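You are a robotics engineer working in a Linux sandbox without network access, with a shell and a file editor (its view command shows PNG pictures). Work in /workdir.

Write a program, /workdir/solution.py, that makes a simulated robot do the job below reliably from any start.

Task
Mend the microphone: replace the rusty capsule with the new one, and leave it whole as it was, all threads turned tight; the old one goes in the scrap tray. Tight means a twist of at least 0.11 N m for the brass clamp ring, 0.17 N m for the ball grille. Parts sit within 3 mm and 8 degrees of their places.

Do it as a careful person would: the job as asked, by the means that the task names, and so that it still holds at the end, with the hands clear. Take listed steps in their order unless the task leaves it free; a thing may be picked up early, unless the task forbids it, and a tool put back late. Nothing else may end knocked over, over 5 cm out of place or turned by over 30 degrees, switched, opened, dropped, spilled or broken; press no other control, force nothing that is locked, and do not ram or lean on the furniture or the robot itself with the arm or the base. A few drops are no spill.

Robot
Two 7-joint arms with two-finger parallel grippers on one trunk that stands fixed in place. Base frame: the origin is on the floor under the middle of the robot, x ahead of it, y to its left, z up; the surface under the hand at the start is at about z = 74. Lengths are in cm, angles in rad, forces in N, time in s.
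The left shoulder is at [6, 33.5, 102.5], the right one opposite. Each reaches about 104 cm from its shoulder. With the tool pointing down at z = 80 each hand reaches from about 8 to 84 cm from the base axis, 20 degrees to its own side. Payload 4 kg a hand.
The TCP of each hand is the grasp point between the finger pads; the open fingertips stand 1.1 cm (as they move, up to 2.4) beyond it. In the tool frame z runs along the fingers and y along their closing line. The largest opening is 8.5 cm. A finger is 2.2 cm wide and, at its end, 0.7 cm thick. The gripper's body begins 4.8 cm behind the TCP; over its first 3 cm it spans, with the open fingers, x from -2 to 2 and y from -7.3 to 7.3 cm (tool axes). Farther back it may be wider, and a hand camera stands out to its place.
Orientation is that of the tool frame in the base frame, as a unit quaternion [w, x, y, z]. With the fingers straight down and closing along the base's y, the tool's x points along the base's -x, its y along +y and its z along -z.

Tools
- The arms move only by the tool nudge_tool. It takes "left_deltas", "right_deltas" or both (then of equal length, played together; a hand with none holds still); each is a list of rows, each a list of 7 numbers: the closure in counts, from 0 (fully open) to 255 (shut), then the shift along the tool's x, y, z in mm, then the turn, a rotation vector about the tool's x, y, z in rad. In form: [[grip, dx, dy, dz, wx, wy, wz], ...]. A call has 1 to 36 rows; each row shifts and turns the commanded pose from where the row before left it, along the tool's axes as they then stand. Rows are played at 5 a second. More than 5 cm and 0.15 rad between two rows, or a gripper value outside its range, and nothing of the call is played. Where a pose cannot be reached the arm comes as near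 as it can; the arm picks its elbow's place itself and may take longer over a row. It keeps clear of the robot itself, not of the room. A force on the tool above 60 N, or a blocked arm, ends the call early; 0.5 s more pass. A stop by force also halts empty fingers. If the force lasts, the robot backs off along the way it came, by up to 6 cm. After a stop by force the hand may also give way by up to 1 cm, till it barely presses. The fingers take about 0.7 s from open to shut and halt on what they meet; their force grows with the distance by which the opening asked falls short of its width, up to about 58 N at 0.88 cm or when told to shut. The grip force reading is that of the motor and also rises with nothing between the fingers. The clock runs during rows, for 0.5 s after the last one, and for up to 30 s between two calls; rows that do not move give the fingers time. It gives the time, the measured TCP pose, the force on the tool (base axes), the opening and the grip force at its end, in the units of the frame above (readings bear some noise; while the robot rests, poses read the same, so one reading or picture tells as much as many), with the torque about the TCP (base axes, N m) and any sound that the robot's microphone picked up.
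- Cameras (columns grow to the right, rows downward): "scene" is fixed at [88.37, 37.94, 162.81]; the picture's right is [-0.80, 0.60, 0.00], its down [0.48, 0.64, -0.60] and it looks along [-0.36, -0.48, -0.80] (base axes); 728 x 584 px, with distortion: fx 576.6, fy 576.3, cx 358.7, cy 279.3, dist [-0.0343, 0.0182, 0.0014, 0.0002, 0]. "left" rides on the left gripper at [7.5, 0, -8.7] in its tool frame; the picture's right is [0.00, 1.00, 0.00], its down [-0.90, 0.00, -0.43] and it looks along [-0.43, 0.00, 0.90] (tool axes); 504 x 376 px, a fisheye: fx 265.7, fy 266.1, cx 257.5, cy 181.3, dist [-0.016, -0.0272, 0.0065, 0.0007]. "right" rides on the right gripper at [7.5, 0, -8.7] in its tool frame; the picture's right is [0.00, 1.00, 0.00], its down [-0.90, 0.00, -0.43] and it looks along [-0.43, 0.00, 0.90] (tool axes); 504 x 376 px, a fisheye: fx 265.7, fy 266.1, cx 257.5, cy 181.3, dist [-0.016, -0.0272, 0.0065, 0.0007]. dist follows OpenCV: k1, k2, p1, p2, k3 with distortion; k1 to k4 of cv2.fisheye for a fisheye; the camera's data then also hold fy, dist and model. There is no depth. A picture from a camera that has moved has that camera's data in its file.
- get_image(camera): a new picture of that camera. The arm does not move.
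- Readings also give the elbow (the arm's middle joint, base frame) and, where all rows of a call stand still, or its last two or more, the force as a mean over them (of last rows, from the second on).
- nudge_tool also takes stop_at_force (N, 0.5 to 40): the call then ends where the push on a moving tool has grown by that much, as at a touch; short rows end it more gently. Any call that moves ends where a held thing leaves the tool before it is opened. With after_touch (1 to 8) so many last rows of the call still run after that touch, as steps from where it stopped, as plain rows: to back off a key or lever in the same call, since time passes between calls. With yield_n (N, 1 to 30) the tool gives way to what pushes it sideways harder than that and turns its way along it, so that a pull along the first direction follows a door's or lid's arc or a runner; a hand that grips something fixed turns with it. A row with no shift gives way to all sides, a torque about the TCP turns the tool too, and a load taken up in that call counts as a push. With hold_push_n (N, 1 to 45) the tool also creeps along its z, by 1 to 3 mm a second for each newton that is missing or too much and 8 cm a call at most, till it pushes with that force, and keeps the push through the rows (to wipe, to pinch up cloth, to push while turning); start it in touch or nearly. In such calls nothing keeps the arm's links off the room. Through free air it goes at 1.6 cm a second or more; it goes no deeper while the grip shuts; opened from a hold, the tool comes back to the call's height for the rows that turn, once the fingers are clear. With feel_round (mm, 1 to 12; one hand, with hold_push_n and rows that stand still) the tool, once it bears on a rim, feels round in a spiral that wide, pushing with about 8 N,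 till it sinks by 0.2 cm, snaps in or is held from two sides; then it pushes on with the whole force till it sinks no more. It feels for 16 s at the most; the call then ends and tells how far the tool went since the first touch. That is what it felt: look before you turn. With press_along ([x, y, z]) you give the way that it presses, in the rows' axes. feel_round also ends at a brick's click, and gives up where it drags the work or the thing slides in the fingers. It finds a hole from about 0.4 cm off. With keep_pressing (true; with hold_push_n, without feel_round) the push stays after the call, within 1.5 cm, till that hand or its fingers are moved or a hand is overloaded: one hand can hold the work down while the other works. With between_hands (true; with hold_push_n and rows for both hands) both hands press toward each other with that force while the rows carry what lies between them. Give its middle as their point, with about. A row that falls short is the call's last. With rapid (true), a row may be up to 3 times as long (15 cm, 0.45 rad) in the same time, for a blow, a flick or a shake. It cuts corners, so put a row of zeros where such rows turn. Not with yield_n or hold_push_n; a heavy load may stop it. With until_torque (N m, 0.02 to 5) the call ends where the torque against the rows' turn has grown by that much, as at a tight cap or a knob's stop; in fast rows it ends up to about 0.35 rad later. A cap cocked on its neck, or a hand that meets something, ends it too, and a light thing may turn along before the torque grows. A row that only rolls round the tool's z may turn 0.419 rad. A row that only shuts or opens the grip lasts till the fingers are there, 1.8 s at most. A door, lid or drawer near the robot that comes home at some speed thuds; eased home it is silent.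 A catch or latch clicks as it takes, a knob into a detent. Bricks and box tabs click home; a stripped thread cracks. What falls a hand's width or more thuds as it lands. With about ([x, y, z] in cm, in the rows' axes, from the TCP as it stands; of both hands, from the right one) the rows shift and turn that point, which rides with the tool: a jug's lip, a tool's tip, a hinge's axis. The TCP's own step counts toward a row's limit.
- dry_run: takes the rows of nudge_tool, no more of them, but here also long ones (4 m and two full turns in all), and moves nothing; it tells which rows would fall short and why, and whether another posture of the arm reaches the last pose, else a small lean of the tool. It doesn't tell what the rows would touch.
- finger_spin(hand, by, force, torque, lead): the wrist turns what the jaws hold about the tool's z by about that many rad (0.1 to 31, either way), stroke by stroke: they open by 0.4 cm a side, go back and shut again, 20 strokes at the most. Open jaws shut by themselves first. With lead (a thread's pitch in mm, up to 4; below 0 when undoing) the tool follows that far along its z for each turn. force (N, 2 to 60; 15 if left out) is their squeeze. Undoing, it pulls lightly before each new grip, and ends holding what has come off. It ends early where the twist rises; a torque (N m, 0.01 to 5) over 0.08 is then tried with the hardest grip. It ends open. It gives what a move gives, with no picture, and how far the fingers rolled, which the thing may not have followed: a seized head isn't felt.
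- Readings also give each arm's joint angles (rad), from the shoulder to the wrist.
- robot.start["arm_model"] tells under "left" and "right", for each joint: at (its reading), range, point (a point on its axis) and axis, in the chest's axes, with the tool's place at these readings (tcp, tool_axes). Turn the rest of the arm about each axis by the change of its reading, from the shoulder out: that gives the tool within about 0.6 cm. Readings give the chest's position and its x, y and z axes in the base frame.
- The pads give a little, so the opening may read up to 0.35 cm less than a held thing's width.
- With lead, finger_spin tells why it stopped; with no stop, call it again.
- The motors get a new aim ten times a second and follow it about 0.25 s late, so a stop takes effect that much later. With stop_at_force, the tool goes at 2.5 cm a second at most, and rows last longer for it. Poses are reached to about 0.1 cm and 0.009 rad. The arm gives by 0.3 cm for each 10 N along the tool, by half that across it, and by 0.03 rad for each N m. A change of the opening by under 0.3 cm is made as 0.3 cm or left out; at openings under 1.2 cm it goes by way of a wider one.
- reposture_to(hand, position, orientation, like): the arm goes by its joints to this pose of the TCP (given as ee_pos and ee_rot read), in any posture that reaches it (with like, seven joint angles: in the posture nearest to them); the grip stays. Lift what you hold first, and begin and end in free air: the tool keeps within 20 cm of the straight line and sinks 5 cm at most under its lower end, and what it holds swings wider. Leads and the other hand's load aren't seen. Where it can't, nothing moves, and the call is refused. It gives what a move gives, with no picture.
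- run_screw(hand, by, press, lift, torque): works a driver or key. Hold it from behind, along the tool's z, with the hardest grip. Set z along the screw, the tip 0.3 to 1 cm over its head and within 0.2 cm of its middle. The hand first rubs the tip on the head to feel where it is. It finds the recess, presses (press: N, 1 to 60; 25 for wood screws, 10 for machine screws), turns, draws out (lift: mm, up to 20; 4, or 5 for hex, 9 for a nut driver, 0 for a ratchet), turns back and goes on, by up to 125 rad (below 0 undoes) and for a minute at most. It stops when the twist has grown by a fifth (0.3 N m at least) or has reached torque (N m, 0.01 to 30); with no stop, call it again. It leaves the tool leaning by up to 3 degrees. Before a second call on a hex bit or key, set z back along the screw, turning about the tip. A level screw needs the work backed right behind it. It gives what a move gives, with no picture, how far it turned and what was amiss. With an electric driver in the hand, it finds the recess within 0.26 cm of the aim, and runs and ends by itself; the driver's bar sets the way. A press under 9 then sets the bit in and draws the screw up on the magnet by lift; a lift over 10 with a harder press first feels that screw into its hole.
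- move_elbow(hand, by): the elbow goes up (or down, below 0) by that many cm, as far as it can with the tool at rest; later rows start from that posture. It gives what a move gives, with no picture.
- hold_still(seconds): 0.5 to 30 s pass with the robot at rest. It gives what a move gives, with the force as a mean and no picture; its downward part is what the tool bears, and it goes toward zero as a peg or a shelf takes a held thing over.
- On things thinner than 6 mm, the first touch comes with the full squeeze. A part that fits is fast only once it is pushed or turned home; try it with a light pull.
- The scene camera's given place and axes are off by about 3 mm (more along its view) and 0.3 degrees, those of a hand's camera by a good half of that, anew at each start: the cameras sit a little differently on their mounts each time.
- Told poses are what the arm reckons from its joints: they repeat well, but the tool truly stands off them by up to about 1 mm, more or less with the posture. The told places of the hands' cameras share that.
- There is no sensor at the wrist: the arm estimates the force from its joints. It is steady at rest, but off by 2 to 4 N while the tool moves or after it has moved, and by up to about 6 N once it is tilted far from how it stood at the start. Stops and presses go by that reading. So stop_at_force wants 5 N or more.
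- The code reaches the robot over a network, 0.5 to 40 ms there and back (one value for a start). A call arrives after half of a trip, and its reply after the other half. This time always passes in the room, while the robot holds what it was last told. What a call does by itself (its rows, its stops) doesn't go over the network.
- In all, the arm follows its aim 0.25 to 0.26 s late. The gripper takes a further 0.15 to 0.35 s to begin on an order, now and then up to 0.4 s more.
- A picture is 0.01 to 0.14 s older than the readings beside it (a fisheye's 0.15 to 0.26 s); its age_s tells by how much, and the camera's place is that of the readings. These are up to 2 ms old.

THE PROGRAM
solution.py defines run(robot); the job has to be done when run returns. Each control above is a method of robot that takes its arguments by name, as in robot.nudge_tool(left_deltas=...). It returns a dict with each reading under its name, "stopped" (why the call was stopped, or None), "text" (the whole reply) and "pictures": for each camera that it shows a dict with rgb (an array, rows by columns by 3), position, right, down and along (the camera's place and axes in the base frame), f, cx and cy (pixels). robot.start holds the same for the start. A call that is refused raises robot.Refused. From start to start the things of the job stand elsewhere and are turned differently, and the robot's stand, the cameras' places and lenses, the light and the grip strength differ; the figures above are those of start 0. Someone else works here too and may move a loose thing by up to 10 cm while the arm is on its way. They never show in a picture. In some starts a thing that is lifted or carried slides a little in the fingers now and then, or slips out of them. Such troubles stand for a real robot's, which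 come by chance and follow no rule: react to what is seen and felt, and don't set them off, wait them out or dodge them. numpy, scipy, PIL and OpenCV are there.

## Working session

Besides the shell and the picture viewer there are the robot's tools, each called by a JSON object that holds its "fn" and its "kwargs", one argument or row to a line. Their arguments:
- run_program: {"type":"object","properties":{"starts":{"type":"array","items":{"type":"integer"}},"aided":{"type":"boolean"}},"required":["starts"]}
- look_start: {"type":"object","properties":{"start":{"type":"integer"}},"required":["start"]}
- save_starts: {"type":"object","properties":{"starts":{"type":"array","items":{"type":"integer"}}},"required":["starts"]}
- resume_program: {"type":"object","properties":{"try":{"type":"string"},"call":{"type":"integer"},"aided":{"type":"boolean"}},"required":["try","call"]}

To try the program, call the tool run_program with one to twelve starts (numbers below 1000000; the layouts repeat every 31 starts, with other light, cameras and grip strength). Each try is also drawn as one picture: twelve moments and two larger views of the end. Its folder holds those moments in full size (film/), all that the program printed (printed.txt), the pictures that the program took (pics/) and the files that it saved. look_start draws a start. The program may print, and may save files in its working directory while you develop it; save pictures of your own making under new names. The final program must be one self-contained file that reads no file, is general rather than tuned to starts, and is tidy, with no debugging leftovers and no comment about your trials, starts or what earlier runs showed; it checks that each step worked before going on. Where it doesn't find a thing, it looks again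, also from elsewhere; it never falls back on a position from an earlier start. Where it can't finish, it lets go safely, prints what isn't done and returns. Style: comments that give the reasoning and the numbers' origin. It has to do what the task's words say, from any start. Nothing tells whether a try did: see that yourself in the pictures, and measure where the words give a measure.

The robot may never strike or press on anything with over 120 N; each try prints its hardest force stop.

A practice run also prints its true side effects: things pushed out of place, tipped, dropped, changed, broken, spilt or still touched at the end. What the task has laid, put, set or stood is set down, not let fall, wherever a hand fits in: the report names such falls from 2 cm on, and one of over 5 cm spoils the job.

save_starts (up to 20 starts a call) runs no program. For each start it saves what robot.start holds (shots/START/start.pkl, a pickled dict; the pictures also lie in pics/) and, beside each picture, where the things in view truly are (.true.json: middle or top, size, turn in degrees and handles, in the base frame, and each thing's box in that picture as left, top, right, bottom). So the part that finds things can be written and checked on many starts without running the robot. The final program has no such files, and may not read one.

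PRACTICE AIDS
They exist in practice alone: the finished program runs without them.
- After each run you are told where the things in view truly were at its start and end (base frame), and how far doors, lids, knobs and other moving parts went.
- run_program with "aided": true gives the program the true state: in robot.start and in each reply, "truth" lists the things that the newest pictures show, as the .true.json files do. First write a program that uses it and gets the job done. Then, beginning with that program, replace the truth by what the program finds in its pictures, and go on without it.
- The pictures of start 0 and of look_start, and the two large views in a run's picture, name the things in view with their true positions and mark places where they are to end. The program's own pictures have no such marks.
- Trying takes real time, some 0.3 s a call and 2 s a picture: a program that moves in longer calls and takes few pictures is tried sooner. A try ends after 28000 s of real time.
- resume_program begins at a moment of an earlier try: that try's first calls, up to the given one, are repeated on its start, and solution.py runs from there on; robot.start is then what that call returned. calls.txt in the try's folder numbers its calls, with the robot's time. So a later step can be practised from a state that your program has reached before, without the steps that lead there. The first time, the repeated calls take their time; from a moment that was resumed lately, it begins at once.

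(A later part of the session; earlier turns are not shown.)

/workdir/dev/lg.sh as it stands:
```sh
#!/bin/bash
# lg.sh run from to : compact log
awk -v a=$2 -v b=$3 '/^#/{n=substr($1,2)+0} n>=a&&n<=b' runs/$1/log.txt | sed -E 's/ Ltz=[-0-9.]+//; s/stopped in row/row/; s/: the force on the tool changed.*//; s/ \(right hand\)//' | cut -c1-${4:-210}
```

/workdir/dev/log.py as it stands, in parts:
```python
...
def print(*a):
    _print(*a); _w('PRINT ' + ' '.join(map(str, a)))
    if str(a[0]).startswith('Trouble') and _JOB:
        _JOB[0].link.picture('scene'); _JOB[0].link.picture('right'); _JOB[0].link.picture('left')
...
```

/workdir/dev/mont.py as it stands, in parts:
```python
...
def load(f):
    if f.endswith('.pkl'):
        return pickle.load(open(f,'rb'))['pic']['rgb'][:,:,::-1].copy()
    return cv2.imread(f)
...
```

{"fn": "run_program", "kwargs": {
  "starts": [101,103,106,108,112,117,118,120],
  "aided": true
}}

```text
start 101: the program ran to its end; ended at 511 s after 272 calls; force stops 0; side effects: none; picture: runs/025_start101/film.png
truly, at the start (base frame, cm): new capsule middle [61.0, -17.2, 76.7], turned 70.0 degrees; ball grille middle [59.0, -4.0, 89.7], turned 90.0 degrees; scrap tray top [63.2, 17.1, 74.4], turned 57.0 degrees; microphone leaflet middle [36.6, -1.5, 87.3], turned 103.0 degrees; microphone handle middle [59.0, -4.0, 82.0], turned 90.0 degrees; capsule block middle [61.0, -17.2, 74.9], turned 70.0 degrees
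truly, at the end (base frame, cm): ball grille middle [59.0, -4.0, 89.7], turned -25.0 degrees; rusty capsule middle [63.2, 17.2, 76.2], turned 90.0 degrees; scrap tray top [63.2, 17.1, 74.4], turned 57.0 degrees; microphone handle middle [59.0, -4.0, 82.0], turned 89.0 degrees; capsule block middle [61.0, -17.3, 74.9], turned 70.0 degrees; service stand middle [59.0, -4.0, 76.8], turned 90.0 degrees; microphone leaflet middle [36.6, -1.5, 87.3], turned 103.0 degrees; scrap tray middle [63.2, 17.1, 75.2], turned 57.0 degrees
clamp ring: 5.2 rad, 0.01 N m
clamp ring: 10.3 rad, 0.01 N m
clamp ring: 12.0 rad, 0.04 N m
clamp ring: 12.7 rad, 0.32 N m
Trouble: the pop filter wasn't gripped.
Trouble: the pop filter wasn't gripped.
Trouble: the pop filter wasn't gripped.
Trouble: the ball grille has slid in the fingers.
ball grille: 1.6 rad, 0.03 N m
ball grille: 5.3 rad, -0.04 N m
ball grille: 10.4 rad, 0.00 N m
ball grille: 15.0 rad, 0.04 N m
ball grille: 15.7 rad, 0.32 N m
The microphone is mended.
real 3138 s, cpu 16 s

start 103: the program ran to its end; ended at 465 s after 242 calls; force stops 0; side effects: none; picture: runs/025_start103/film.png
truly, at the start (base frame, cm): new capsule middle [62.0, -19.1, 76.7], turned 89.0 degrees; ball grille middle [59.0, -4.0, 89.7], turned 90.0 degrees; scrap tray top [60.0, 17.5, 74.4], turned 57.0 degrees; microphone leaflet middle [36.6, -4.8, 87.3], turned 80.0 degrees; microphone handle middle [59.0, -4.0, 82.0], turned 90.0 degrees; scrap tray middle [60.0, 17.5, 75.2], turned 57.0 degrees; service stand middle [59.0, -4.0, 76.8], turned 90.0 degrees
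truly, at the end (base frame, cm): ball grille middle [59.0, -4.0, 89.7], turned 19.0 degrees; rusty capsule middle [59.6, 17.6, 76.2], turned 92.0 degrees; scrap tray top [60.0, 17.5, 74.4], turned 57.0 degrees; microphone handle middle [59.0, -4.0, 82.0], turned 77.0 degrees; capsule block middle [62.0, -19.1, 74.9], turned 89.0 degrees; service stand middle [59.0, -4.0, 76.8], turned 90.0 degrees; microphone leaflet middle [36.6, -4.8, 87.3], turned 80.0 degrees; scrap tray middle [60.0, 17.5, 75.2], turned 57.0 degrees
clamp ring: 5.4 rad, 0.00 N m
clamp ring: 10.6 rad, -0.01 N m
clamp ring: 12.0 rad, -0.08 N m
clamp ring: 12.6 rad, 0.30 N m
Trouble: the pop filter has left the fingers.
ball grille: 4.4 rad, 0.04 N m
ball grille: 5.8 rad, 0.07 N m
ball grille: 6.1 rad, 0.02 N m
ball grille: 8.8 rad, 0.02 N m
ball grille: 11.3 rad, -0.01 N m
ball grille: 15.0 rad, 0.03 N m
ball grille: 15.6 rad, 0.23 N m
ball grille: 16.3 rad, 0.38 N m
The microphone is mended.
real 2723 s, cpu 13 s

start 106: the program ran to its end; ended at 426 s after 210 calls; force stops 0; side effects: none; picture: runs/025_start106/film.png
truly, at the start (base frame, cm): new capsule middle [61.2, -33.0, 76.7], turned 122.0 degrees; ball grille middle [64.0, -14.0, 89.7], turned 90.0 degrees; scrap tray top [64.4, 3.5, 74.4], turned 71.0 degrees; microphone leaflet middle [44.2, -4.4, 87.3], turned 83.0 degrees; microphone handle middle [64.0, -14.0, 82.0], turned 90.0 degrees; capsule block middle [61.2, -33.0, 74.9], turned 122.0 degrees; service stand middle [64.0, -14.0, 76.8], turned 90.0 degrees
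truly, at the end (base frame, cm): ball grille middle [64.0, -14.0, 89.7], turned -54.0 degrees; rusty capsule middle [64.3, 3.6, 76.2], turned 91.0 degrees; scrap tray top [64.4, 3.5, 74.4], turned 71.0 degrees; microphone handle middle [64.0, -14.0, 82.0], turned 91.0 degrees; service stand middle [64.0, -14.0, 76.8], turned 90.0 degrees; capsule block middle [61.2, -33.1, 74.9], turned 122.0 degrees; microphone leaflet middle [44.2, -4.4, 87.3], turned 83.0 degrees; scrap tray middle [64.4, 3.5, 75.2], turned 71.0 degrees
clamp ring: 5.2 rad, -0.00 N m
clamp ring: 10.4 rad, -0.02 N m
clamp ring: 12.0 rad, -0.03 N m
clamp ring: 12.6 rad, 0.29 N m
ball grille: 0.8 rad, 0.02 N m
ball grille: 5.4 rad, 0.01 N m
ball grille: 10.5 rad, 0.01 N m
ball grille: 15.0 rad, 0.03 N m
ball grille: 15.6 rad, 0.29 N m
The microphone is mended.
real 2196 s, cpu 11 s

start 108: the program ran to its end; ended at 409 s after 204 calls; force stops 0; side effects: none; picture: runs/025_start108/film.png
truly, at the start (base frame, cm): new capsule middle [63.3, -26.0, 76.7], turned 67.0 degrees; ball grille middle [59.0, -14.0, 89.7], turned 90.0 degrees; scrap tray top [62.3, 6.5, 74.4], turned 89.0 degrees; microphone handle middle [59.0, -14.0, 82.0], turned 90.0 degrees; microphone leaflet middle [37.5, -7.7, 87.3], turned 95.0 degrees; capsule block middle [63.3, -26.0, 74.9], turned 67.0 degrees; service stand middle [59.0, -14.0, 76.8], turned 90.0 degrees; scrap tray middle [62.3, 6.5, 75.2], turned 89.0 degrees
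truly, at the end (base frame, cm): ball grille middle [59.0, -14.0, 89.7], turned -83.0 degrees; rusty capsule middle [62.1, 6.6, 76.2], turned 91.0 degrees; scrap tray top [62.3, 6.6, 74.4], turned 89.0 degrees; microphone handle middle [59.0, -14.0, 82.0], turned 91.0 degrees; capsule block middle [63.2, -26.1, 74.9], turned 67.0 degrees; service stand middle [59.0, -14.0, 76.8], turned 90.0 degrees; microphone leaflet middle [37.5, -7.7, 87.3], turned 95.0 degrees; scrap tray middle [62.3, 6.6, 75.2], turned 89.0 degrees
clamp ring: 5.2 rad, -0.00 N m
clamp ring: 10.3 rad, -0.01 N m
clamp ring: 12.0 rad, 0.02 N m
clamp ring: 12.6 rad, 0.34 N m
ball grille: 5.1 rad, 0.03 N m
ball grille: 10.2 rad, -0.03 N m
ball grille: 15.0 rad, -0.12 N m
ball grille: 15.6 rad, 0.29 N m
The microphone is mended.
real 2053 s, cpu 12 s

start 112: the program ran to its end; ended at 474 s after 238 calls; force stops 0; side effects: none; picture: runs/025_start112/film.png
truly, at the start (base frame, cm): new capsule middle [66.4, -29.1, 76.7], turned 71.0 degrees; ball grille middle [69.0, -9.0, 89.7], turned 90.0 degrees; scrap tray top [67.2, 12.5, 74.4], turned 110.0 degrees; microphone leaflet middle [46.2, -10.0, 87.3], turned 82.0 degrees; capsule block middle [66.4, -29.1, 74.9], turned 71.0 degrees; microphone handle middle [69.0, -9.0, 82.0], turned 90.0 degrees; service stand middle [69.0, -9.0, 76.8], turned 90.0 degrees
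truly, at the end (base frame, cm): ball grille middle [69.0, -9.0, 89.7], turned 35.0 degrees; rusty capsule middle [67.0, 12.7, 76.2], turned 100.0 degrees; scrap tray top [67.2, 12.5, 74.4], turned 110.0 degrees; microphone handle middle [69.0, -9.0, 82.0], turned 88.0 degrees; service stand middle [69.0, -9.0, 76.8], turned 90.0 degrees; capsule block middle [66.5, -29.1, 74.9], turned 71.0 degrees; microphone leaflet middle [46.2, -10.0, 87.3], turned 82.0 degrees; scrap tray middle [67.2, 12.5, 75.2], turned 110.0 degrees
clamp ring: 2.5 rad, 0.03 N m
clamp ring: 3.4 rad, 0.00 N m
clamp ring: 5.7 rad, 0.03 N m
clamp ring: 11.0 rad, 0.04 N m
clamp ring: 12.0 rad, 0.04 N m
clamp ring: 12.6 rad, 0.17 N m
clamp ring: 13.0 rad, 0.47 N m
Trouble: the pop filter wasn't gripped.
ball grille: 4.3 rad, 0.04 N m
ball grille: 5.7 rad, -0.04 N m
ball grille: 11.1 rad, 0.01 N m
ball grille: 15.0 rad, 0.03 N m
ball grille: 15.6 rad, 0.32 N m
The microphone is mended.
real 2609 s, cpu 13 s

start 117: the program ran to its end; ended at 30 s after 33 calls; force stops 0; side effects: none; picture: runs/025_start117/film.png
truly, at the start (base frame, cm): new capsule middle [73.3, -26.0, 76.7], turned 62.0 degrees; ball grille middle [69.0, -9.0, 89.7], turned 90.0 degrees; scrap tray top [70.8, 7.1, 74.4], turned 98.0 degrees; microphone leaflet middle [48.6, -21.1, 87.3], turned 87.0 degrees
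truly, at the end (base frame, cm): new capsule middle [73.3, -26.0, 76.7], turned 62.0 degrees; ball grille middle [69.0, -9.0, 89.7], turned 90.0 degrees; scrap tray top [70.8, 7.1, 74.4], turned 98.0 degrees; microphone handle middle [69.0, -9.0, 82.0], turned 90.0 degrees; service stand middle [69.0, -9.0, 76.8], turned 90.0 degrees; microphone leaflet middle [48.6, -21.1, 87.3], turned 87.0 degrees; capsule block middle [73.3, -26.0, 74.9], turned 62.0 degrees; scrap tray middle [70.8, 7.1, 75.2], turned 98.0 degrees
Trouble: the right arm fell short.
Trouble: the right arm fell short.
Trouble: the right arm fell short.
Trouble: the right arm fell short.
Trouble: the right arm fell short.
Not done: finding the microphone, taking off the ball grille, taking off the pop filter, taking off the clamp ring, putting the rusty capsule in the tray, fitting the new capsule, fitting the clamp ring, fitting the pop filter, fitting the ball grille
real 116 s, cpu 9 s

start 118: the program ran to its end; ended at 131 s after 84 calls; force stops 0; side effects: none; picture: runs/025_start118/film.png
truly, at the start (base frame, cm): new capsule middle [63.6, -6.3, 76.7], turned 84.0 degrees; ball grille middle [59.0, 6.0, 89.7], turned 90.0 degrees; scrap tray top [52.2, 25.7, 74.4], turned 95.0 degrees; microphone leaflet middle [33.0, -7.0, 87.3], turned 89.0 degrees; microphone handle middle [59.0, 6.0, 82.0], turned 90.0 degrees; capsule block middle [63.6, -6.3, 74.9], turned 84.0 degrees; service stand middle [59.0, 6.0, 76.8], turned 90.0 degrees; scrap tray middle [52.2, 25.7, 75.2], turned 95.0 degrees
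truly, at the end (base frame, cm): black pop filter middle [59.0, 6.1, 90.4], turned 90.0 degrees; new capsule middle [63.6, -6.3, 76.7], turned 84.0 degrees; brass clamp ring middle [59.0, 6.0, 88.3], turned 90.0 degrees; ball grille middle [53.0, -7.8, 76.9], turned 98.0 degrees; scrap tray top [52.2, 25.7, 74.4], turned 95.0 degrees; microphone handle middle [59.0, 6.0, 82.0], turned 90.0 degrees; capsule block middle [63.6, -6.3, 74.9], turned 84.0 degrees; service stand middle [59.0, 6.0, 76.8], turned 90.0 degrees; microphone leaflet middle [33.0, -7.0, 87.3], turned 89.0 degrees; scrap tray middle [52.2, 25.7, 75.2], turned 95.0 degrees
Trouble: the pop filter is still fast.
Trouble: the pop filter is still fast.
Trouble: the pop filter is still fast.
Trouble: the pop filter is still fast.
Trouble: the pop filter is still fast.
Not done: taking off the pop filter, taking off the clamp ring, putting the rusty capsule in the tray, fitting the new capsule, fitting the clamp ring, fitting the pop filter, fitting the ball grille
real 737 s, cpu 4 s

start 120: the program ran to its end; ended at 22 s after 33 calls; force stops 0; side effects: none; picture: runs/025_start120/film.png
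truly, at the start (base frame, cm): new capsule middle [57.5, -28.4, 76.7], turned 68.0 degrees; ball grille middle [59.0, -9.0, 89.7], turned 90.0 degrees; scrap tray top [59.9, 7.9, 74.4], turned 78.0 degrees; microphone leaflet middle [40.6, -6.8, 87.3], turned 90.0 degrees; microphone handle middle [59.0, -9.0, 82.0], turned 90.0 degrees; scrap tray middle [59.9, 7.9, 75.2], turned 78.0 degrees
truly, at the end (base frame, cm): new capsule middle [57.5, -28.4, 76.7], turned 68.0 degrees; ball grille middle [59.0, -9.0, 89.7], turned 90.0 degrees; scrap tray top [59.9, 7.9, 74.4], turned 78.0 degrees; microphone handle middle [59.0, -9.0, 82.0], turned 90.0 degrees; microphone leaflet middle [40.6, -6.8, 87.3], turned 90.0 degrees; service stand middle [59.0, -9.0, 76.8], turned 90.0 degrees; capsule block middle [57.5, -28.4, 74.9], turned 68.0 degrees; scrap tray middle [59.9, 7.9, 75.2], turned 78.0 degrees
Trouble: the right arm fell short.
Trouble: the right arm fell short.
Trouble: the right arm fell short.
Trouble: the right arm fell short.
Trouble: the right arm fell short.
Not done: finding the microphone, taking off the ball grille, taking off the pop filter, taking off the clamp ring, putting the rusty capsule in the tray, fitting the new capsule, fitting the clamp ring, fitting the pop filter, fitting the ball grille
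real 85 s, cpu 7 s
```

```bash
cd /workdir; dev/lg.sh 025_start117 0 14 300; echo; dev/lg.sh 025_start120 0 14 300; echo; dev/lg.sh 025_start118 30 60 300
```

```text
start N[73.3,-26.0,76.7]y62t0 G[69.0,-9.0,89.7]y90t0 L[48.6,-21.1,87.3]y87t0
     find stand [69.09 -8.84 74.  ] q=0.90
     find wooden block [ 73.41 -26.01  74.  ] q=0.83
     find scrap tray [70.74  7.1  74.  ] q=0.90
     find stand [69.02 -9.26 74.  ] q=0.66
     find wooden block [ 73.28 -26.57  74.  ] q=0.75
     find scrap tray [70.9   6.66 74.  ] q=0.93
     find stand [68.9  -9.01 74.  ] q=0.53
     find wooden block [ 73.17 -26.17  74.  ] q=0.87
     find scrap tray none
#1 t=4.8 (12) survey L p=[45.02,42.03,114.94] j7=1.77 f=[-0.9,-2.9,-0.6] tz=-0.03 w=8.52 ff=0.1
#2 t=12.6 (21) survey/travel R p=[68.2,-9.7,100.33] j7=2.39 f=[-1.0,1.1,0.6] tz=0.01 w=8.52 ff=0.1 Lz=114.97 Lfz=0.5 TRUTH H[69.0,-9.0,82.0]y90t0 S[69.0,-9.0,76.8]y90t0 B[73.3,-26.0,74.9]y62t0 T[70.8,7.1,75.2]y98t0
PRINT Trouble: the right arm fell short.
#3 PIC scene  
#4 PIC right  
#5 PIC left  
#6 t=13.4 (2) recover R p=[68.2,-9.7,100.34] j7=2.39 f=[-1.1,1.0,0.5] tz=0.02 w=8.52 ff=0.0 Lz=114.98 Lfz=0.5
     find stand [69.09 -8.84 74.  ] q=0.90
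     find wooden block [ 73.41 -26.01  74.  ] q=0.83
     find scrap tray [70.74  7.1  74.  ] q=0.90
     find stand [69.02 -9.26 74.  ] q=0.66
     find wooden block [ 73.28 -26.57  74.  ] q=0.75
     find scrap tray [70.9   6.66 74.  ] q=0.93
     find stand [68.9  -9.01 74.  ] q=0.53
     find wooden block [ 73.17 -26.17  74.  ] q=0.87
     find scrap tray none
#7 t=16.1 (7) survey L p=[45.0,41.99,114.97] j7=1.77 f=[0.2,-2.5,0.5] tz=-0.17 w=8.52 ff=0.0
#8 t=16.9 (2) survey/travel R p=[68.2,-9.7,100.33] j7=2.39 f=[-1.0,1.0,0.5] tz=0.03 w=8.52 ff=0.0 Lz=114.97 Lfz=0.5
PRINT Trouble: the right arm fell short.
#9 PIC scene  
#10 PIC right  
#11 PIC left  
#12 t=17.7 (2) recover R p=[68.2,-9.7,100.33] j7=2.39 f=[-1.0,1.0,0.6] tz=0.01 w=8.52 ff=0.1 Lz=114.97 Lfz=0.5
     find stand [69.09 -8.84 74.  ] q=0.90
     find wooden block [ 73.41 -26.01  74.  ] q=0.83
     find scrap tray [70.74  7.1  74.  ] q=0.90
     find stand [69.02 -9.26 74.  ] q=0.66
     find wooden block [ 73.28 -26.57  74.  ] q=0.75
     find scrap tray [70.9   6.66 74.  ] q=0.93
     find stand [68.9  -9.01 74.  ] q=0.53
     find wooden block [ 73.17 -26.17  74.  ] q=0.87
     find scrap tray none
#13 t=19.9 (5) survey L p=[45.0,41.99,114.97] j7=1.77 f=[0.2,-2.5,0.5] tz=-0.17 w=8.52 ff=0.0
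#14 t=20.7 (2) survey/travel R p=[68.2,-9.7,100.33] j7=2.39 f=[-0.9,1.0,0.5] tz=0.01 w=8.52 ff=0.0 Lz=114.97 Lfz=0.5
PRINT Trouble: the right arm fell short.

start N[57.5,-28.4,76.7]y68t0 G[59.0,-9.0,89.7]y90t0 L[40.6,-6.8,87.3]y90t0 H[59.0,-9.0,82.0]y90t0 T[59.9,7.9,75.2]y78t0
     find stand [58.36 -8.82 74.  ] q=0.89
     find wooden block [ 56.84 -28.15  74.  ] q=0.89
     find scrap tray [59.2   8.24 74.  ] q=0.90
     find stand [58.9  -8.85 74.  ] q=0.85
     find wooden block [ 57.43 -28.13  74.  ] q=0.85
     find scrap tray [59.77  8.02 74.  ] q=0.93
     find stand [59.45 -8.93 74.  ] q=0.83
     find wooden block [ 57.91 -28.32  74.  ] q=0.95
     find scrap tray [60.65  8.26 74.  ] q=0.92
#1 t=4.4 (10) survey L p=[44.94,42.0,115.02] j7=1.79 f=[0.4,-0.2,-1.0] tz=0.11 w=8.52 ff=0.0
#2 t=6.6 (6) survey/travel R p=[56.08,-11.53,110.84] j7=2.25 f=[-1.7,-0.2,0.5] tz=0.01 w=8.52 ff=0.1 Lz=115.04 Lfz=-0.5 TRUTH S[59.0,-9.0,76.8]y90t0 B[57.5,-28.4,74.9]y68t0
PRINT Trouble: the right arm fell short.
#3 PIC scene  
#4 PIC right  
#5 PIC left  
#6 t=7.5 (2) recover R p=[56.14,-11.59,110.79] j7=2.25 f=[-1.7,0.1,0.5] tz=-0.03 w=8.52 ff=0.0 Lz=115.03 Lfz=-0.5
     find stand [58.36 -8.82 74.  ] q=0.89
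     find wooden block [ 56.84 -28.15  74.  ] q=0.89
     find scrap tray [59.2   8.24 74.  ] q=0.90
     find stand [58.9  -8.85 74.  ] q=0.85
     find wooden block [ 57.43 -28.13  74.  ] q=0.85
     find scrap tray [59.77  8.02 74.  ] q=0.93
     find stand [59.45 -8.93 74.  ] q=0.83
     find wooden block [ 57.91 -28.32  74.  ] q=0.95
     find scrap tray [60.65  8.26 74.  ] q=0.92
#7 t=9.8 (5) survey L p=[44.98,41.96,115.04] j7=1.79 f=[-0.1,0.7,-0.6] tz=0.05 w=8.52 ff=0.0
#8 t=10.5 (2) survey/travel R p=[56.26,-11.54,110.83] j7=2.23 f=[-1.9,0.2,0.2] tz=0.04 w=8.52 ff=0.0 Lz=115.04 Lfz=-0.6
PRINT Trouble: the right arm fell short.
#9 PIC scene  
#10 PIC right  
#11 PIC left  
#12 t=11.3 (1) recover R p=[56.25,-11.56,110.83] j7=2.23 f=[-2.0,0.2,0.2] tz=0.04 w=8.52 ff=0.0 Lz=115.04 Lfz=-0.6
     find stand [58.36 -8.82 74.  ] q=0.89
     find wooden block [ 56.84 -28.15  74.  ] q=0.89
     find scrap tray [59.2   8.24 74.  ] q=0.90
     find stand [58.9  -8.85 74.  ] q=0.85
     find wooden block [ 57.43 -28.13  74.  ] q=0.85
     find scrap tray [59.77  8.02 74.  ] q=0.93
     find stand [59.45 -8.93 74.  ] q=0.83
     find wooden block [ 57.91 -28.32  74.  ] q=0.95
     find scrap tray [60.65  8.26 74.  ] q=0.92
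#13 t=13.6 (5) survey L p=[44.98,41.96,115.04] j7=1.79 f=[-0.3,0.7,-0.6] tz=0.05 w=8.52 ff=0.1
#14 t=14.3 (2) survey/travel R p=[56.4,-11.58,110.81] j7=2.24 f=[-1.8,0.3,0.2] tz=0.09 w=8.52 ff=0.1 Lz=115.04 Lfz=-0.7
PRINT Trouble: the right arm fell short.

#30 PIC right remove:grille/park/set_down:grille 
#31 t=78.0 (15) remove:grille/park/set_down:grille R p=[52.95,-7.76,77.19] j7=-0.45 f=[1.1,0.3,1.7] tz=-0.16 w=5.23 ff=46.2 Lz=83.31 Lfz=1.4 STOP row 11
#32 t=79.1 (6) remove:grille/park/set_down:grille R p=[52.96,-7.75,77.19] j7=-0.45 f=[1.2,0.4,1.6] tz=-0.15 w=6.75 ff=0.0 Lz=83.31 Lfz=1.2
#33 t=81.6 (13) remove:filter/take_off:filter/straddle:filter/travel R p=[58.95,6.01,95.47] j7=-0.62 f=[1.0,0.4,1.0] tz=0.05 w=5.19 ff=0.0 Lz=83.31 Lfz=1.4
#34 t=83.7 (10) remove:filter/take_off:filter/straddle:filter R p=[59.03,6.05,91.66] j7=-0.61 f=[2.5,-0.1,1.9] tz=0.06 w=5.19 ff=0.0 Lz=83.31 Lfz=1.3
#35 t=85.8 (15) remove:filter/take_off:filter/grip:filter R p=[59.03,6.06,91.71] j7=-0.61 f=[2.3,-0.8,0.7] tz=0.1 w=3.16 ff=46.0 Lz=83.31 Lfz=1.2
#36 t=87.1 (12) remove:filter/take_off:filter R p=[59.02,6.0,92.22] j7=-0.61 f=[1.9,-0.3,-2.0] tz=0.02 w=3.16 ff=46.5 Lz=83.8 Lfz=-0.3 STOP row 4
PRINT Trouble: the pop filter is still fast.
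#37 PIC scene  F[59.0,6.0,90.9]y90t0 R[59.0,6.0,88.8]y90t0
#38 PIC right  
#39 PIC left  
#40 t=88.3 (7) recover R p=[58.96,6.08,92.22] j7=-0.61 f=[2.1,0.7,1.2] tz=-0.04 w=5.19 ff=0.1 Lz=83.76 Lfz=-2.8 TRUTH F[59.0,5.9,90.8]y90t0 R[59.0,5.9,88.7]y90t0 H[59.0,6.0,82.4]y90t0
#41 t=89.4 (6) recover/travel R p=[59.01,6.09,95.49] j7=-0.61 f=[2.0,-0.5,0.8] tz=-0.02 w=5.19 ff=0.0 Lz=83.77 Lfz=-2.2 TRUTH R[59.0,5.9,88.8]y90t0
#42 t=90.1 (4) remove:filter/take_off:filter/straddle:filter/travel R p=[59.0,6.09,95.46] j7=-0.61 f=[2.0,-0.4,0.9] tz=-0.01 w=5.19 ff=0.1 Lz=83.77 Lfz=-2.3
#43 t=92.2 (12) remove:filter/take_off:filter/straddle:filter R p=[58.89,6.07,91.76] j7=-0.61 f=[2.4,-0.2,1.3] tz=-0.08 w=5.19 ff=0.0 Lz=83.77 Lfz=-2.2
#44 t=94.1 (15) remove:filter/take_off:filter/grip:filter R p=[58.98,5.99,91.75] j7=-0.61 f=[1.9,-0.5,0.9] tz=-0.12 w=3.16 ff=46.5 Lz=83.77 Lfz=-2.5 TRUTH F[59.0,6.0,90.8]y90t0 R[59.0,6.0,88.7]y90t0
#45 t=95.5 (13) remove:filter/take_off:filter R p=[58.99,5.99,92.49] j7=-0.61 f=[1.5,-1.1,-2.9] tz=-0.13 w=3.16 ff=46.4 Lz=84.48 Lfz=-0.1 STOP row 5
PRINT Trouble: the pop filter is still fast.
#46 PIC scene  
#47 PIC right  H[59.0,6.0,83.1]y90t0
#48 PIC left  
#49 t=96.7 (6) recover R p=[58.92,6.07,92.47] j7=-0.61 f=[1.9,0.1,1.5] tz=-0.05 w=5.19 ff=0.0 Lz=84.39 Lfz=-4.4 TRUTH F[59.0,5.9,91.5]y90t0 R[59.0,5.9,89.4]y90t0 H[59.0,5.9,83.1]y90t0
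#50 t=97.8 (5) recover/travel R p=[58.96,6.09,95.49] j7=-0.62 f=[1.5,0.8,0.7] tz=-0.01 w=5.19 ff=0.0 Lz=84.35 Lfz=-4.5 TRUTH F[59.0,5.9,91.4]y90t0 R[59.0,5.9,89.3]y90t0 H[59.0,5.9,83.0]y90t0
#51 t=98.5 (4) remove:filter/take_off:filter/straddle:filter/travel R p=[58.94,6.11,95.41] j7=-0.62 f=[1.6,0.9,0.7] tz=-0.01 w=5.19 ff=0.0 Lz=84.35 Lfz=-4.5
#52 t=100.6 (11) remove:filter/take_off:filter/straddle:filter R p=[58.98,6.07,91.64] j7=-0.61 f=[1.6,-0.9,2.0] tz=0.05 w=5.19 ff=0.0 Lz=84.35 Lfz=-4.5
#53 t=102.5 (16) remove:filter/take_off:filter/grip:filter R p=[58.97,6.02,91.66] j7=-0.61 f=[1.8,-1.1,1.6] tz=0.03 w=3.12 ff=46.2 Lz=84.34 Lfz=-4.9 TRUTH F[59.0,6.0,91.4]y90t0 R[59.0,6.0,89.3]y90t0 H[59.0,6.0,83.0]y90t0
#54 t=103.9 (13) remove:filter/take_off:filter R p=[58.96,6.0,92.33] j7=-0.61 f=[1.4,-1.9,-1.5] tz=-0.11 w=3.12 ff=46.6 Lz=85.04 Lfz=0.2 STOP row 4
PRINT Trouble: the pop filter is still fast.
#55 PIC scene  
#56 PIC right  
#57 PIC left  R[59.0,6.0,90.0]y90t0
#58 t=105.0 (6) recover R p=[58.93,6.09,92.33] j7=-0.62 f=[1.1,0.3,0.9] tz=-0.02 w=5.07 ff=0.1 Lz=84.96 Lfz=-1.8 TRUTH F[58.9,5.9,92.0]y90t0 R[59.0,5.9,89.9]y90t0 H[59.0,5.9,83.6]y90t0
#59 t=106.2 (5) recover/travel R p=[58.94,6.08,95.51] j7=-0.62 f=[1.5,0.1,1.2] tz=-0.02 w=5.11 ff=0.1 Lz=84.96 Lfz=-2.0 TRUTH F[59.0,5.9,92.0]y90t0
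#60 t=106.9 (4) remove:filter/take_off:filter/straddle:filter/travel R p=[58.92,6.07,95.46] j7=-0.62 f=[1.5,0.2,1.3] tz=-0.02 w=5.11 ff=0.0 Lz=84.96 Lfz=-2.0
```

```bash
cd /workdir && grep -n "Trouble" runs/025_start10[13]/log.txt runs/025_start112/log.txt; awk '/mount:filter/{f=1} f' runs/025_start101/log.txt | sed -E 's/ Ltz=[-0-9.]+//; s/stopped in row/row/; s/: the force on the tool changed.*one//; s/ \(right hand\)//; s/[NHR]\[[^ ]* ?//g' | cut -c1-230 | head -110
```

```text
runs/025_start101/log.txt:220:PRINT Trouble: the pop filter wasn't gripped.
runs/025_start101/log.txt:235:PRINT Trouble: the pop filter wasn't gripped.
runs/025_start101/log.txt:252:PRINT Trouble: the pop filter wasn't gripped.
runs/025_start101/log.txt:293:PRINT Trouble: the ball grille has slid in the fingers.
runs/025_start103/log.txt:222:PRINT Trouble: the pop filter has left the fingers.
runs/025_start112/log.txt:231:PRINT Trouble: the pop filter wasn't gripped.
#158 t=337.7 (9) mount:filter/fetch:filter/search/travel R p=[66.21,-26.68,95.44] j7=-0.08 f=[-1.3,0.0,1.4] tz=-0.05 w=8.47 ff=0.0 Lz=83.32 Lfz=0.0
#159 PIC right mount:filter/fetch:filter/search 
     find pop filter [ 66.34 -27.06  74.  ] q=1.00
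     find ball grille [ 53.27 -24.84  74.  ] q=0.68
#160 t=339.7 (9) mount:filter/fetch:filter/travel R p=[66.34,-27.06,80.8] j7=-0.08 f=[-3.3,-2.5,0.4] tz=0.03 w=8.47 ff=0.1 Lz=83.31 Lfz=-0.3
#161 PIC right mount:filter/fetch:filter 
     fit fetch [ 66.34 -27.06  74.  ] -> [ 66.37 -26.65  74.  ] q=1.00
#162 t=342.4 (12) mount:filter/fetch:filter R p=[66.32,-26.67,76.65] j7=-0.08 f=[-0.5,-1.7,3.3] tz=0.09 w=5.21 ff=0.1 Lz=83.32 Lfz=-0.3
#163 t=343.5 (6) mount:filter/fetch:filter/grip:filter R p=[66.35,-26.69,76.69] j7=-0.08 f=[-0.9,-3.0,0.9] tz=0.02 w=2.76 ff=2.7 Lz=83.31 Lfz=-0.3 TRUTH F[66.0,-26.6,75.4]y153t0
#164 t=346.2 (13) mount:filter/fetch:filter R p=[66.37,-26.69,76.69] j7=1.24 f=[-0.8,-3.0,0.2] tz=-0.07 w=4.3 ff=0.1 Lz=83.31 Lfz=-0.1
#165 t=348.0 (9) mount:filter/fetch:filter/grip:filter R p=[66.38,-26.69,76.74] j7=1.24 f=[-1.1,-1.0,0.9] tz=-0.05 w=2.34 ff=0.0 Lz=83.31 Lfz=-0.3 TRUTH F[66.3,-26.6,75.4]y152t0
PRINT Trouble: the pop filter wasn't gripped.
#166 PIC scene  
#167 PIC right  
#168 PIC left  
#169 t=348.9 (5) recover R p=[66.39,-26.7,76.61] j7=1.24 f=[0.3,-1.0,1.9] tz=0.05 w=4.38 ff=0.1 Lz=83.31 Lfz=-0.4
#170 t=350.9 (9) recover/travel R p=[66.35,-26.62,95.43] j7=1.31 f=[-1.9,-1.9,0.7] tz=0.09 w=4.38 ff=0.1 Lz=83.31 Lfz=-0.3
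#171 t=353.0 (10) mount:filter/fetch:filter/search/travel R p=[66.43,-27.0,95.4] j7=-0.12 f=[-1.3,-2.8,-0.2] tz=0.08 w=8.5 ff=0.0 Lz=83.32 Lfz=-0.5
#172 PIC right mount:filter/fetch:filter/search 
     find pop filter [ 66.58 -26.58  74.  ] q=0.99
     find ball grille [ 53.36 -24.12  74.  ] q=0.64
#173 t=355.1 (10) mount:filter/fetch:filter/travel R p=[66.61,-26.58,80.69] j7=-0.13 f=[-2.1,-1.2,-0.2] tz=-0.02 w=8.5 ff=0.0 Lz=83.32 Lfz=-0.4
#174 PIC right mount:filter/fetch:filter 
     fit fetch [ 66.58 -26.58  74.  ] -> [ 66.63 -26.61  74.  ] q=0.93
#175 t=357.5 (12) mount:filter/fetch:filter R p=[66.62,-26.64,76.62] j7=-0.13 f=[-0.1,-2.9,1.2] tz=0.12 w=5.25 ff=0.0 Lz=83.32 Lfz=-0.4
#176 t=359.4 (12) mount:filter/fetch:filter/grip:filter R p=[66.63,-26.65,76.67] j7=-0.12 f=[-2.4,-3.3,2.1] tz=0.11 w=3.08 ff=0.0 Lz=83.31 Lfz=-0.4 STOP row 1: the held thing left the tool; the commanded pose is now the measured o
PRINT Trouble: the pop filter wasn't gripped.
#177 PIC scene  
#178 PIC right  
#179 PIC left  
#180 t=360.8 (7) recover R p=[66.62,-26.66,76.65] j7=-0.12 f=[-2.4,-3.3,2.0] tz=0.11 w=5.08 ff=0.0 Lz=83.31 Lfz=-0.4
#181 t=362.7 (10) recover/travel R p=[66.6,-26.65,95.57] j7=-0.12 f=[-2.2,-1.7,-0.1] tz=0.02 w=5.08 ff=0.1 Lz=83.31 Lfz=-0.4
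#182 t=363.9 (5) mount:filter/fetch:filter/search/travel R p=[66.56,-26.58,95.48] j7=-0.12 f=[-1.2,-0.3,1.5] tz=0.09 w=8.5 ff=0.1 Lz=83.32 Lfz=-0.4
#183 PIC right mount:filter/fetch:filter/search 
     find pop filter [ 66.55 -26.57  74.  ] q=1.00
     find ball grille [ 53.23 -24.37  74.  ] q=0.70
#184 t=365.9 (9) mount:filter/fetch:filter/travel R p=[66.64,-26.55,80.85] j7=-0.12 f=[-1.3,-0.4,1.9] tz=0.03 w=8.5 ff=0.1 Lz=83.32 Lfz=-0.7
#185 PIC right mount:filter/fetch:filter 
     fit fetch [ 66.55 -26.57  74.  ] -> [ 66.6 -26.6  74. ] q=1.00
#186 t=368.5 (13) mount:filter/fetch:filter R p=[66.59,-26.6,76.71] j7=-0.12 f=[-1.4,-1.9,2.7] tz=0.14 w=5.25 ff=0.1 Lz=83.32 Lfz=-0.7
#187 t=370.6 (11) mount:filter/fetch:filter/grip:filter R p=[66.57,-26.6,76.74] j7=-0.12 f=[-2.0,-1.7,3.2] tz=0.14 w=2.76 ff=2.7 Lz=83.31 Lfz=-0.6 TRUTH F[66.3,-26.6,75.4]y153t0
#188 t=373.1 (13) mount:filter/fetch:filter R p=[66.58,-26.62,76.72] j7=1.21 f=[-1.2,0.3,0.1] tz=0.01 w=4.44 ff=0.0 Lz=83.31 Lfz=-1.0
#189 t=374.7 (9) mount:filter/fetch:filter/grip:filter R p=[66.57,-26.62,76.76] j7=1.21 f=[-1.0,0.2,0.6] tz=0.01 w=2.73 ff=0.9 Lz=83.31 Lfz=-0.9 TRUTH F[66.5,-26.6,75.4]y153t0
PRINT Trouble: the pop filter wasn't gripped.
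#190 PIC scene  
#191 PIC right  
#192 PIC left  
#193 t=375.6 (5) recover R p=[66.57,-26.61,76.75] j7=1.21 f=[-1.0,0.4,0.5] tz=0.01 w=4.72 ff=0.0 Lz=83.31 Lfz=-0.9
#194 t=377.5 (9) recover/travel R p=[66.59,-26.61,95.46] j7=1.29 f=[-1.4,-0.7,0.0] tz=-0.06 w=4.72 ff=0.0 Lz=83.31 Lfz=-0.7
#195 t=379.6 (9) mount:filter/fetch:filter/search/travel R p=[66.52,-26.6,95.45] j7=-0.15 f=[-1.6,0.1,0.9] tz=0.06 w=8.5 ff=0.2 Lz=83.32 Lfz=-0.7
#196 PIC right mount:filter/fetch:filter/search 
     find pop filter [ 66.78 -26.58  74.  ] q=1.00
     find ball grille [ 53.37 -24.03  74.  ] q=0.69
#197 t=381.7 (9) mount:filter/fetch:filter/travel R p=[66.8,-26.59,80.78] j7=-0.17 f=[-2.2,-1.4,-0.1] tz=-0.05 w=8.5 ff=0.3 Lz=83.32 Lfz=-0.7
#198 PIC right mount:filter/fetch:filter 
     fit fetch [ 66.78 -26.58  74.  ] -> [ 66.88 -26.57  74.  ] q=1.00
#199 t=384.3 (12) mount:filter/fetch:filter R p=[66.81,-26.54,76.58] j7=-0.18 f=[-2.4,-1.6,3.0] tz=0.11 w=5.21 ff=0.1 Lz=83.32 Lfz=-0.8
#200 t=385.6 (7) mount:filter/fetch:filter/grip:filter R p=[66.84,-26.52,76.65] j7=-0.18 f=[-1.9,-1.2,2.8] tz=0.1 w=2.76 ff=2.3 Lz=83.31 Lfz=-0.8 TRUTH F[66.5,-26.5,75.4]y153t0
#201 t=388.4 (17) mount:filter/fetch:filter R p=[66.89,-26.5,76.67] j7=1.17 f=[-1.4,-2.0,0.5] tz=-0.09 w=4.38 ff=0.0 Lz=83.31 Lfz=-0.9
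#202 t=389.5 (7) mount:filter/fetch:filter/grip:filter R p=[66.91,-26.51,76.7] j7=1.17 f=[-1.4,-1.9,0.7] tz=-0.09 w=2.73 ff=2.7 Lz=83.31 Lfz=-0.8 TRUTH F[66.8,-26.5,75.4]y153t0
#203 PIC right mount:filter/fetch:filter 
#204 t=390.5 (8) mount:filter/fetch:filter R p=[66.84,-26.56,79.69] j7=1.19 f=[-2.0,0.9,0.2] tz=-0.17 w=2.73 ff=3.1 Lz=83.32 Lfz=-0.9 TRUTH F[66.8,-26.5,78.4]y153t0
#205 t=393.5 (26) mount:filter/lower_on:filter/travel R p=[59.1,-4.02,95.59] j7=0.86 f=[-2.2,-2.7,-0.5] tz=0.04 w=2.73 ff=2.6 Lz=83.32 Lfz=-0.7 TRUTH F[59.0,-4.0,94.3]y153t0
#206 PIC right mount:filter/lower_on:filter 
     fit lower_on [59.1  -4.04 92.84] -> [58.92 -4.1  92.84] q=0.39
#207 t=394.4 (7) mount:filter/lower_on:filter R p=[59.19,-3.97,94.36] j7=0.85 f=[-1.5,0.2,0.9] tz=0.12 w=2.73 ff=3.0 Lz=83.32 Lfz=-0.7 TRUTH F[59.1,-4.0,93.0]y153t0
#208 t=397.5 (30) mount:filter/lower_on:filter R p=[59.12,-3.94,91.66] j7=0.84 f=[-0.5,-1.2,1.9] tz=0.14 w=3.15 ff=20.7 Lz=83.32 Lfz=-0.3 STOP row 12: the force on the tool changed by as much as was asked; the commanded pose now l
#209 t=398.7 (10) mount:filter R p=[59.12,-3.94,91.66] j7=0.84 f=[-0.2,-1.0,0.9] tz=0.13 w=5.14 ff=0.0 Lz=83.32 Lfz=-0.2 TRUTH F[59.1,-4.0,90.4]y151t0
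#210 t=399.9 (10) mount:filter/travel R p=[59.08,-3.99,95.52] j7=0.86 f=[-0.6,-0.7,1.4] tz=0.02 w=5.14 ff=0.0 Lz=83.32 Lfz=-0.1
#211 PIC right mount:filter 
     fit mount [59.12 -4.   89.  ] -> [59.12 -3.95 89.  ] q=0.64
#212 t=403.0 (27) mount:grille/fetch:grille/search/travel R p=[53.38,-24.11,95.47] j7=-0.26 f=[-1.9,1.1,0.8] tz=0.0 w=8.5 ff=0.0 Lz=83.32 Lfz=0.1
#213 PIC right mount:grille/fetch:grille/search 
     find ball grille [ 53.11 -24.62  74.  ] q=0.56
#214 t=404.8 (14) mount:grille/fetch:grille/travel R p=[53.06,-24.67,81.22] j7=-0.27 f=[-1.0,-2.2,2.6] tz=0.06 w=8.5 ff=0.0 Lz=83.32 Lfz=0.1
#215 PIC right mount:grille/fetch:grille 
     fit fetch [ 53.11 -24.62  74.  ] -> [ 53.46 -24.4   74.  ] q=0.55
#216 t=407.3 (19) mount:grille/fetch:grille R p=[53.47,-24.42,77.26] j7=-0.28 f=[-0.8,-1.7,3.3] tz=0.14 w=7.1 ff=0.0 Lz=83.32 Lfz=0.1
#217 t=409.1 (19) mount:grille/fetch:grille/grip:grille R p=[53.47,-24.41,77.27] j7=-0.28 f=[-0.8,-1.8,3.3] tz=0.14 w=5.11 ff=30.4 Lz=83.32 Lfz=0.1
#218 PIC right mount:grille/fetch:grille 
#219 t=410.1 (11) mount:grille/fetch:grille R p=[53.44,-24.39,80.24] j7=-0.30 f=[-1.1,-0.2,-1.3] tz=-0.02 w=5.11 ff=30.8 Lz=83.32 Lfz=0.2 TRUTH G[53.1,-24.4,79.9]y-31t0
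#220 t=416.5 (61) mount:grille/screw_on:grille/lower_on:grille/travel R p=[59.16,-3.97,96.2] j7=2.30 f=[-1.4,-1.5,1.1] tz=0.04 w=5.11 ff=30.3 Lz=83.32 Lfz=0.3 TRUTH G[59.4,-4.0,95.8]y149t0
#221 PIC right mount:grille/screw_on:grille/lower_on:grille 
     fit lower_on [59.15 -3.97 92.9 ] -> [59.62 -4.01 92.9 ] q=0.54
PRINT Trouble: the ball grille has slid in the fingers.
#222 PIC scene  G[59.5,-4.0,95.8]y149t0
#223 PIC right  
#224 PIC left  
#225 t=421.8 (49) recover:grille/park/travel R p=[56.09,-22.02,96.27] j7=-0.29 f=[-1.4,-2.6,0.6] tz=0.03 w=5.11 ff=31.0 Lz=83.32 Lfz=0.3 TRUTH G[55.7,-22.0,95.9]y-31t0
#226 PIC right recover:grille/park 
#227 t=422.8 (10) recover:grille/park R p=[53.45,-24.54,96.26] j7=-0.25 f=[-1.2,-1.4,-0.4] tz=0.0 w=5.11 ff=29.9 Lz=83.32 Lfz=0.3 TRUTH G[53.1,-24.5,95.9]y-31t0
#228 t=424.3 (15) recover:grille/park/set_down:grille R p=[53.53,-24.56,80.05] j7=-0.28 f=[-1.8,-1.7,2.6] tz=0.12 w=5.11 ff=30.9 Lz=83.32 Lfz=0.2 TRUTH G[53.2,-24.5,79.7]y-31t0
#229 PIC right recover:grille/park/set_down:grille 
#230 t=427.0 (22) recover:grille/park/set_down:grille R p=[53.58,-24.55,77.23] j7=-0.30 f=[-2.9,0.1,0.8] tz=0.21 w=5.11 ff=31.2 Lz=83.32 Lfz=0.1 STOP row 10: the force on the tool changed by as much as was asked; the commanded pos
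#231 t=428.1 (9) recover:grille/park/set_down:grille R p=[53.59,-24.55,77.23] j7=-0.30 f=[-2.8,0.2,0.7] tz=0.22 w=6.79 ff=0.0 Lz=83.32 Lfz=0.2
#232 t=430.4 (15) mount:grille/fetch:grille/search/travel R p=[53.47,-24.5,95.48] j7=-0.25 f=[-1.9,-0.3,0.7] tz=-0.02 w=8.5 ff=0.0 Lz=83.32 Lfz=0.2
#233 PIC right mount:grille/fetch:grille/search 
     find ball grille [ 53.32 -24.54  74.  ] q=0.55
#234 t=432.2 (13) mount:grille/fetch:grille/travel R p=[53.29,-24.54,81.27] j7=-0.29 f=[-1.0,-2.2,1.9] tz=0.09 w=8.5 ff=0.1 Lz=83.32 Lfz=0.1
#235 PIC right mount:grille/fetch:grille 
     fit fetch [ 53.32 -24.54  74.  ] -> [ 53.55 -24.48  74.  ] q=0.65
#236 t=434.6 (17) mount:grille/fetch:grille R p=[53.53,-24.52,77.29] j7=-0.29 f=[-3.0,-2.8,1.0] tz=0.13 w=7.21 ff=0.0 Lz=83.32 Lfz=0.0
#237 t=436.4 (13) mount:grille/fetch:grille/grip:grille R p=[53.52,-24.53,77.28] j7=-0.29 f=[-2.9,-2.8,1.1] tz=0.14 w=5.11 ff=30.8 Lz=83.32 Lfz=0.1 TRUTH G[53.2,-24.5,76.9]y-30t0
#238 PIC right mount:grille/fetch:grille 
#239 t=437.6 (9) mount:grille/fetch:grille R p=[53.58,-24.49,80.39] j7=-0.28 f=[-1.7,0.4,-1.7] tz=-0.2 w=5.11 ff=31.0 Lz=83.32 Lfz=0.1 TRUTH G[53.3,-24.5,79.9]y-30t0
#240 t=443.7 (57) mount:grille/screw_on:grille/lower_on:grille/travel R p=[59.01,-3.87,96.18] j7=2.31 f=[-0.9,-3.5,0.6] tz=0.13 w=5.11 ff=31.1 Lz=83.32 Lfz=0.7 TRUTH G[59.2,-3.9,95.7]y150t0
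#241 PIC right mount:grille/screw_on:grille/lower_on:grille 
     fit lower_on [59.   -3.89 92.88] -> [59.37 -3.84 92.88] q=0.53
#242 t=444.7 (10) mount:grille/screw_on:grille/lower_on:grille R p=[59.08,-4.06,95.57] j7=2.30 f=[-1.7,-2.1,-0.5] tz=0.09 w=5.11 ff=31.0 Lz=83.32 Lfz=0.6 TRUTH G[59.3,-4.1,95.1]y149t0
#243 t=449.3 (48) mount:grille/screw_on:grille/lower_on:grille R p=[59.04,-4.0,90.39] j7=2.26 f=[-3.0,1.0,0.2] tz=0.04 w=5.11 ff=30.2 Lz=83.33 Lfz=0.3 STOP row 20: the force on the tool changed by as much as was asked; the command
```

```bash
cd /workdir && python3 - <<'E'
import pickle,numpy as np
for s in (117,120,106,112):
    d=pickle.load(open(f'runs/025_start{s}/joints.pk','rb'))
    print(s,d['J'][1][3])
    import glob
    f=sorted(glob.glob(f'runs/025_start{s}/p0*.pkl'))[0]
    n=pickle.load(open(f,'rb'))['now']
    print({k:v for k,v in n.items() if k.startswith(('right','chest'))})
    if s==117:
        for j in d['model']['right']['joints'] if 'joints' in d['model']['right'] else [d['model']['right']]: print(j)
E
grep -h "heard" runs/025_start*/log.txt | sed -E 's/^(#[0-9]+) t=[^ ]+ \([0-9]+\) ([^ ]+).*\{(heard[^}]*)\}.*/\2 \3/' | sed -E 's/at [0-9.]+ s//' | sort | uniq -c
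```

```text
117 [3.081, -1.068, 1.744, 0.81, 1.1, 1.641, 2.386]
{'right_ee_pos': [68.2, -9.7, 100.33], 'right_ee_rot': [0.06, -0.001, 0.997, 0.049], 'right_contact_force': [-1.0, 1.1, 0.6], 'right_torque': [-0.35, -0.28, 0.01], 'right_opening': 8.52, 'right_finger_force': 0.1, 'right_joint angles': [3.081, -1.068, 1.744, 0.81, 1.1, 1.641, 2.386], 'right_elbow': [42.6, -34.01, 123.31], "right joints allow a turn about the tool's z of": [0.0, 0.0], 'chest position': [0.01, 0.01, 102.48], 'chest axes': [[1.0, 0.0, 0.0], [0.0, 1.0, 0.0], [0.0, 0.0, 1.0]]}
{'at': [2.12825, -0.52953, 1.23465, 1.57882, 0.50405, 1.73049, 2.2876], 'range': [[-3.05433, 3.05433], [-2.19911, 2.19911], [-3.05433, 3.05433], [0.03491, 2.53073], [-3.05433, 3.05433], [-2.04204, 2.04204], [-3.05433, 3.05433]], 'point': [[6.0, -33.0, -12.84], [6.46, -32.72, 0.0], [12.62, -41.4, 18.16], [17.79, -50.08, 36.62], [30.85, -34.24, 40.25], [37.7, -26.34, 41.94], [37.7, -26.32, 25.2]], 'axis': [[0.0, 0.0, 1.0], [-0.8486, -0.529, 0.0], [-0.2672, 0.4286, -0.8631], [-0.7109, 0.5169, 0.4768], [-0.6484, -0.7444, -0.1597], [-0.7541, 0.6568, 0.0], [-0.0004, -0.0005, 1.0]], 'slides': [False, False, False, False, False, False, False], 'tcp': [37.7, -26.32, 10.99], 'tool_axes': [[-1.0, -0.0002, -0.0004], [-0.0002, 1.0, 0.0005], [0.0004, 0.0005, -1.0]]}
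120 [3.061, -0.89, 1.618, 0.876, 0.99, 1.953, 2.25]
{'right_ee_pos': [56.08, -11.53, 110.84], 'right_ee_rot': [0.0, -0.002, 1.0, 0.002], 'right_contact_force': [-1.7, -0.2, 0.5], 'right_torque': [0.0, -0.26, 0.01], 'right_opening': 8.52, 'right_finger_force': 0.1, 'right_joint angles': [3.061, -0.89, 1.618, 0.876, 0.99, 1.953, 2.25], 'right_elbow': [38.3, -34.39, 129.51], 'right hand out of reach, approached as far as the arm can': 'row 6 (row 6: joint 1 at its end (1 is at the shoulder); short by 0.4 cm and 0.0 rad)', "right joints allow a turn about the tool's z of": [5.236, -0.873], 'chest position': [-0.01, 0.0, 102.47], 'chest axes': [[1.0, 0.0, 0.0001], [0.0, 1.0, 0.0], [-0.0001, 0.0, 1.0]]}
106 [-0.014, 0.988, -1.154, 0.805, 0.881, 1.709, 2.429]
{'right_ee_pos': [64.07, -13.81, 94.44], 'right_ee_rot': [0.0, 0.0, 1.0, 0.0], 'right_contact_force': [-0.6, -1.2, -0.9], 'right_torque': [0.19, 0.0, -0.07], 'right_opening': 8.51, 'right_finger_force': 0.1, 'right_joint angles': [-0.056, 1.03, -1.133, 0.941, 0.89, 1.58, 2.377], 'right_elbow': [41.69, -35.89, 124.6], "right joints allow a turn about the tool's z of": [5.934, -0.698], 'chest position': [0.01, 0.01, 102.48], 'chest axes': [[1.0, 0.0, 0.0], [0.0, 1.0, 0.0], [0.0, 0.0, 1.0]]}
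112 [0.264, 1.117, -0.983, 0.267, 0.899, 1.864, 2.646]
{'right_ee_pos': [68.77, -9.46, 94.44], 'right_ee_rot': [-0.002, 0.001, 1.0, 0.002], 'right_contact_force': [-2.1, 0.4, 0.0], 'right_torque': [-0.09, -0.22, 0.04], 'right_opening': 8.51, 'right_finger_force': 0.0, 'right_joint angles': [0.161, 1.143, -1.068, 0.518, 0.932, 1.714, 2.525], 'right_elbow': [43.7, -27.79, 120.39], "right joints allow a turn about the tool's z of": [5.76, -0.524], 'chest position': [0.0, -0.0, 102.48], 'chest axes': [[1.0, 0.0, 0.0], [0.0, 1.0, 0.0], [0.0, 0.0, 1.0]]}
      5 mount:capsule/plug_in/push_home heard: snap
      5 scrap/take_off:capsule/unplug:capsule heard: pop
```

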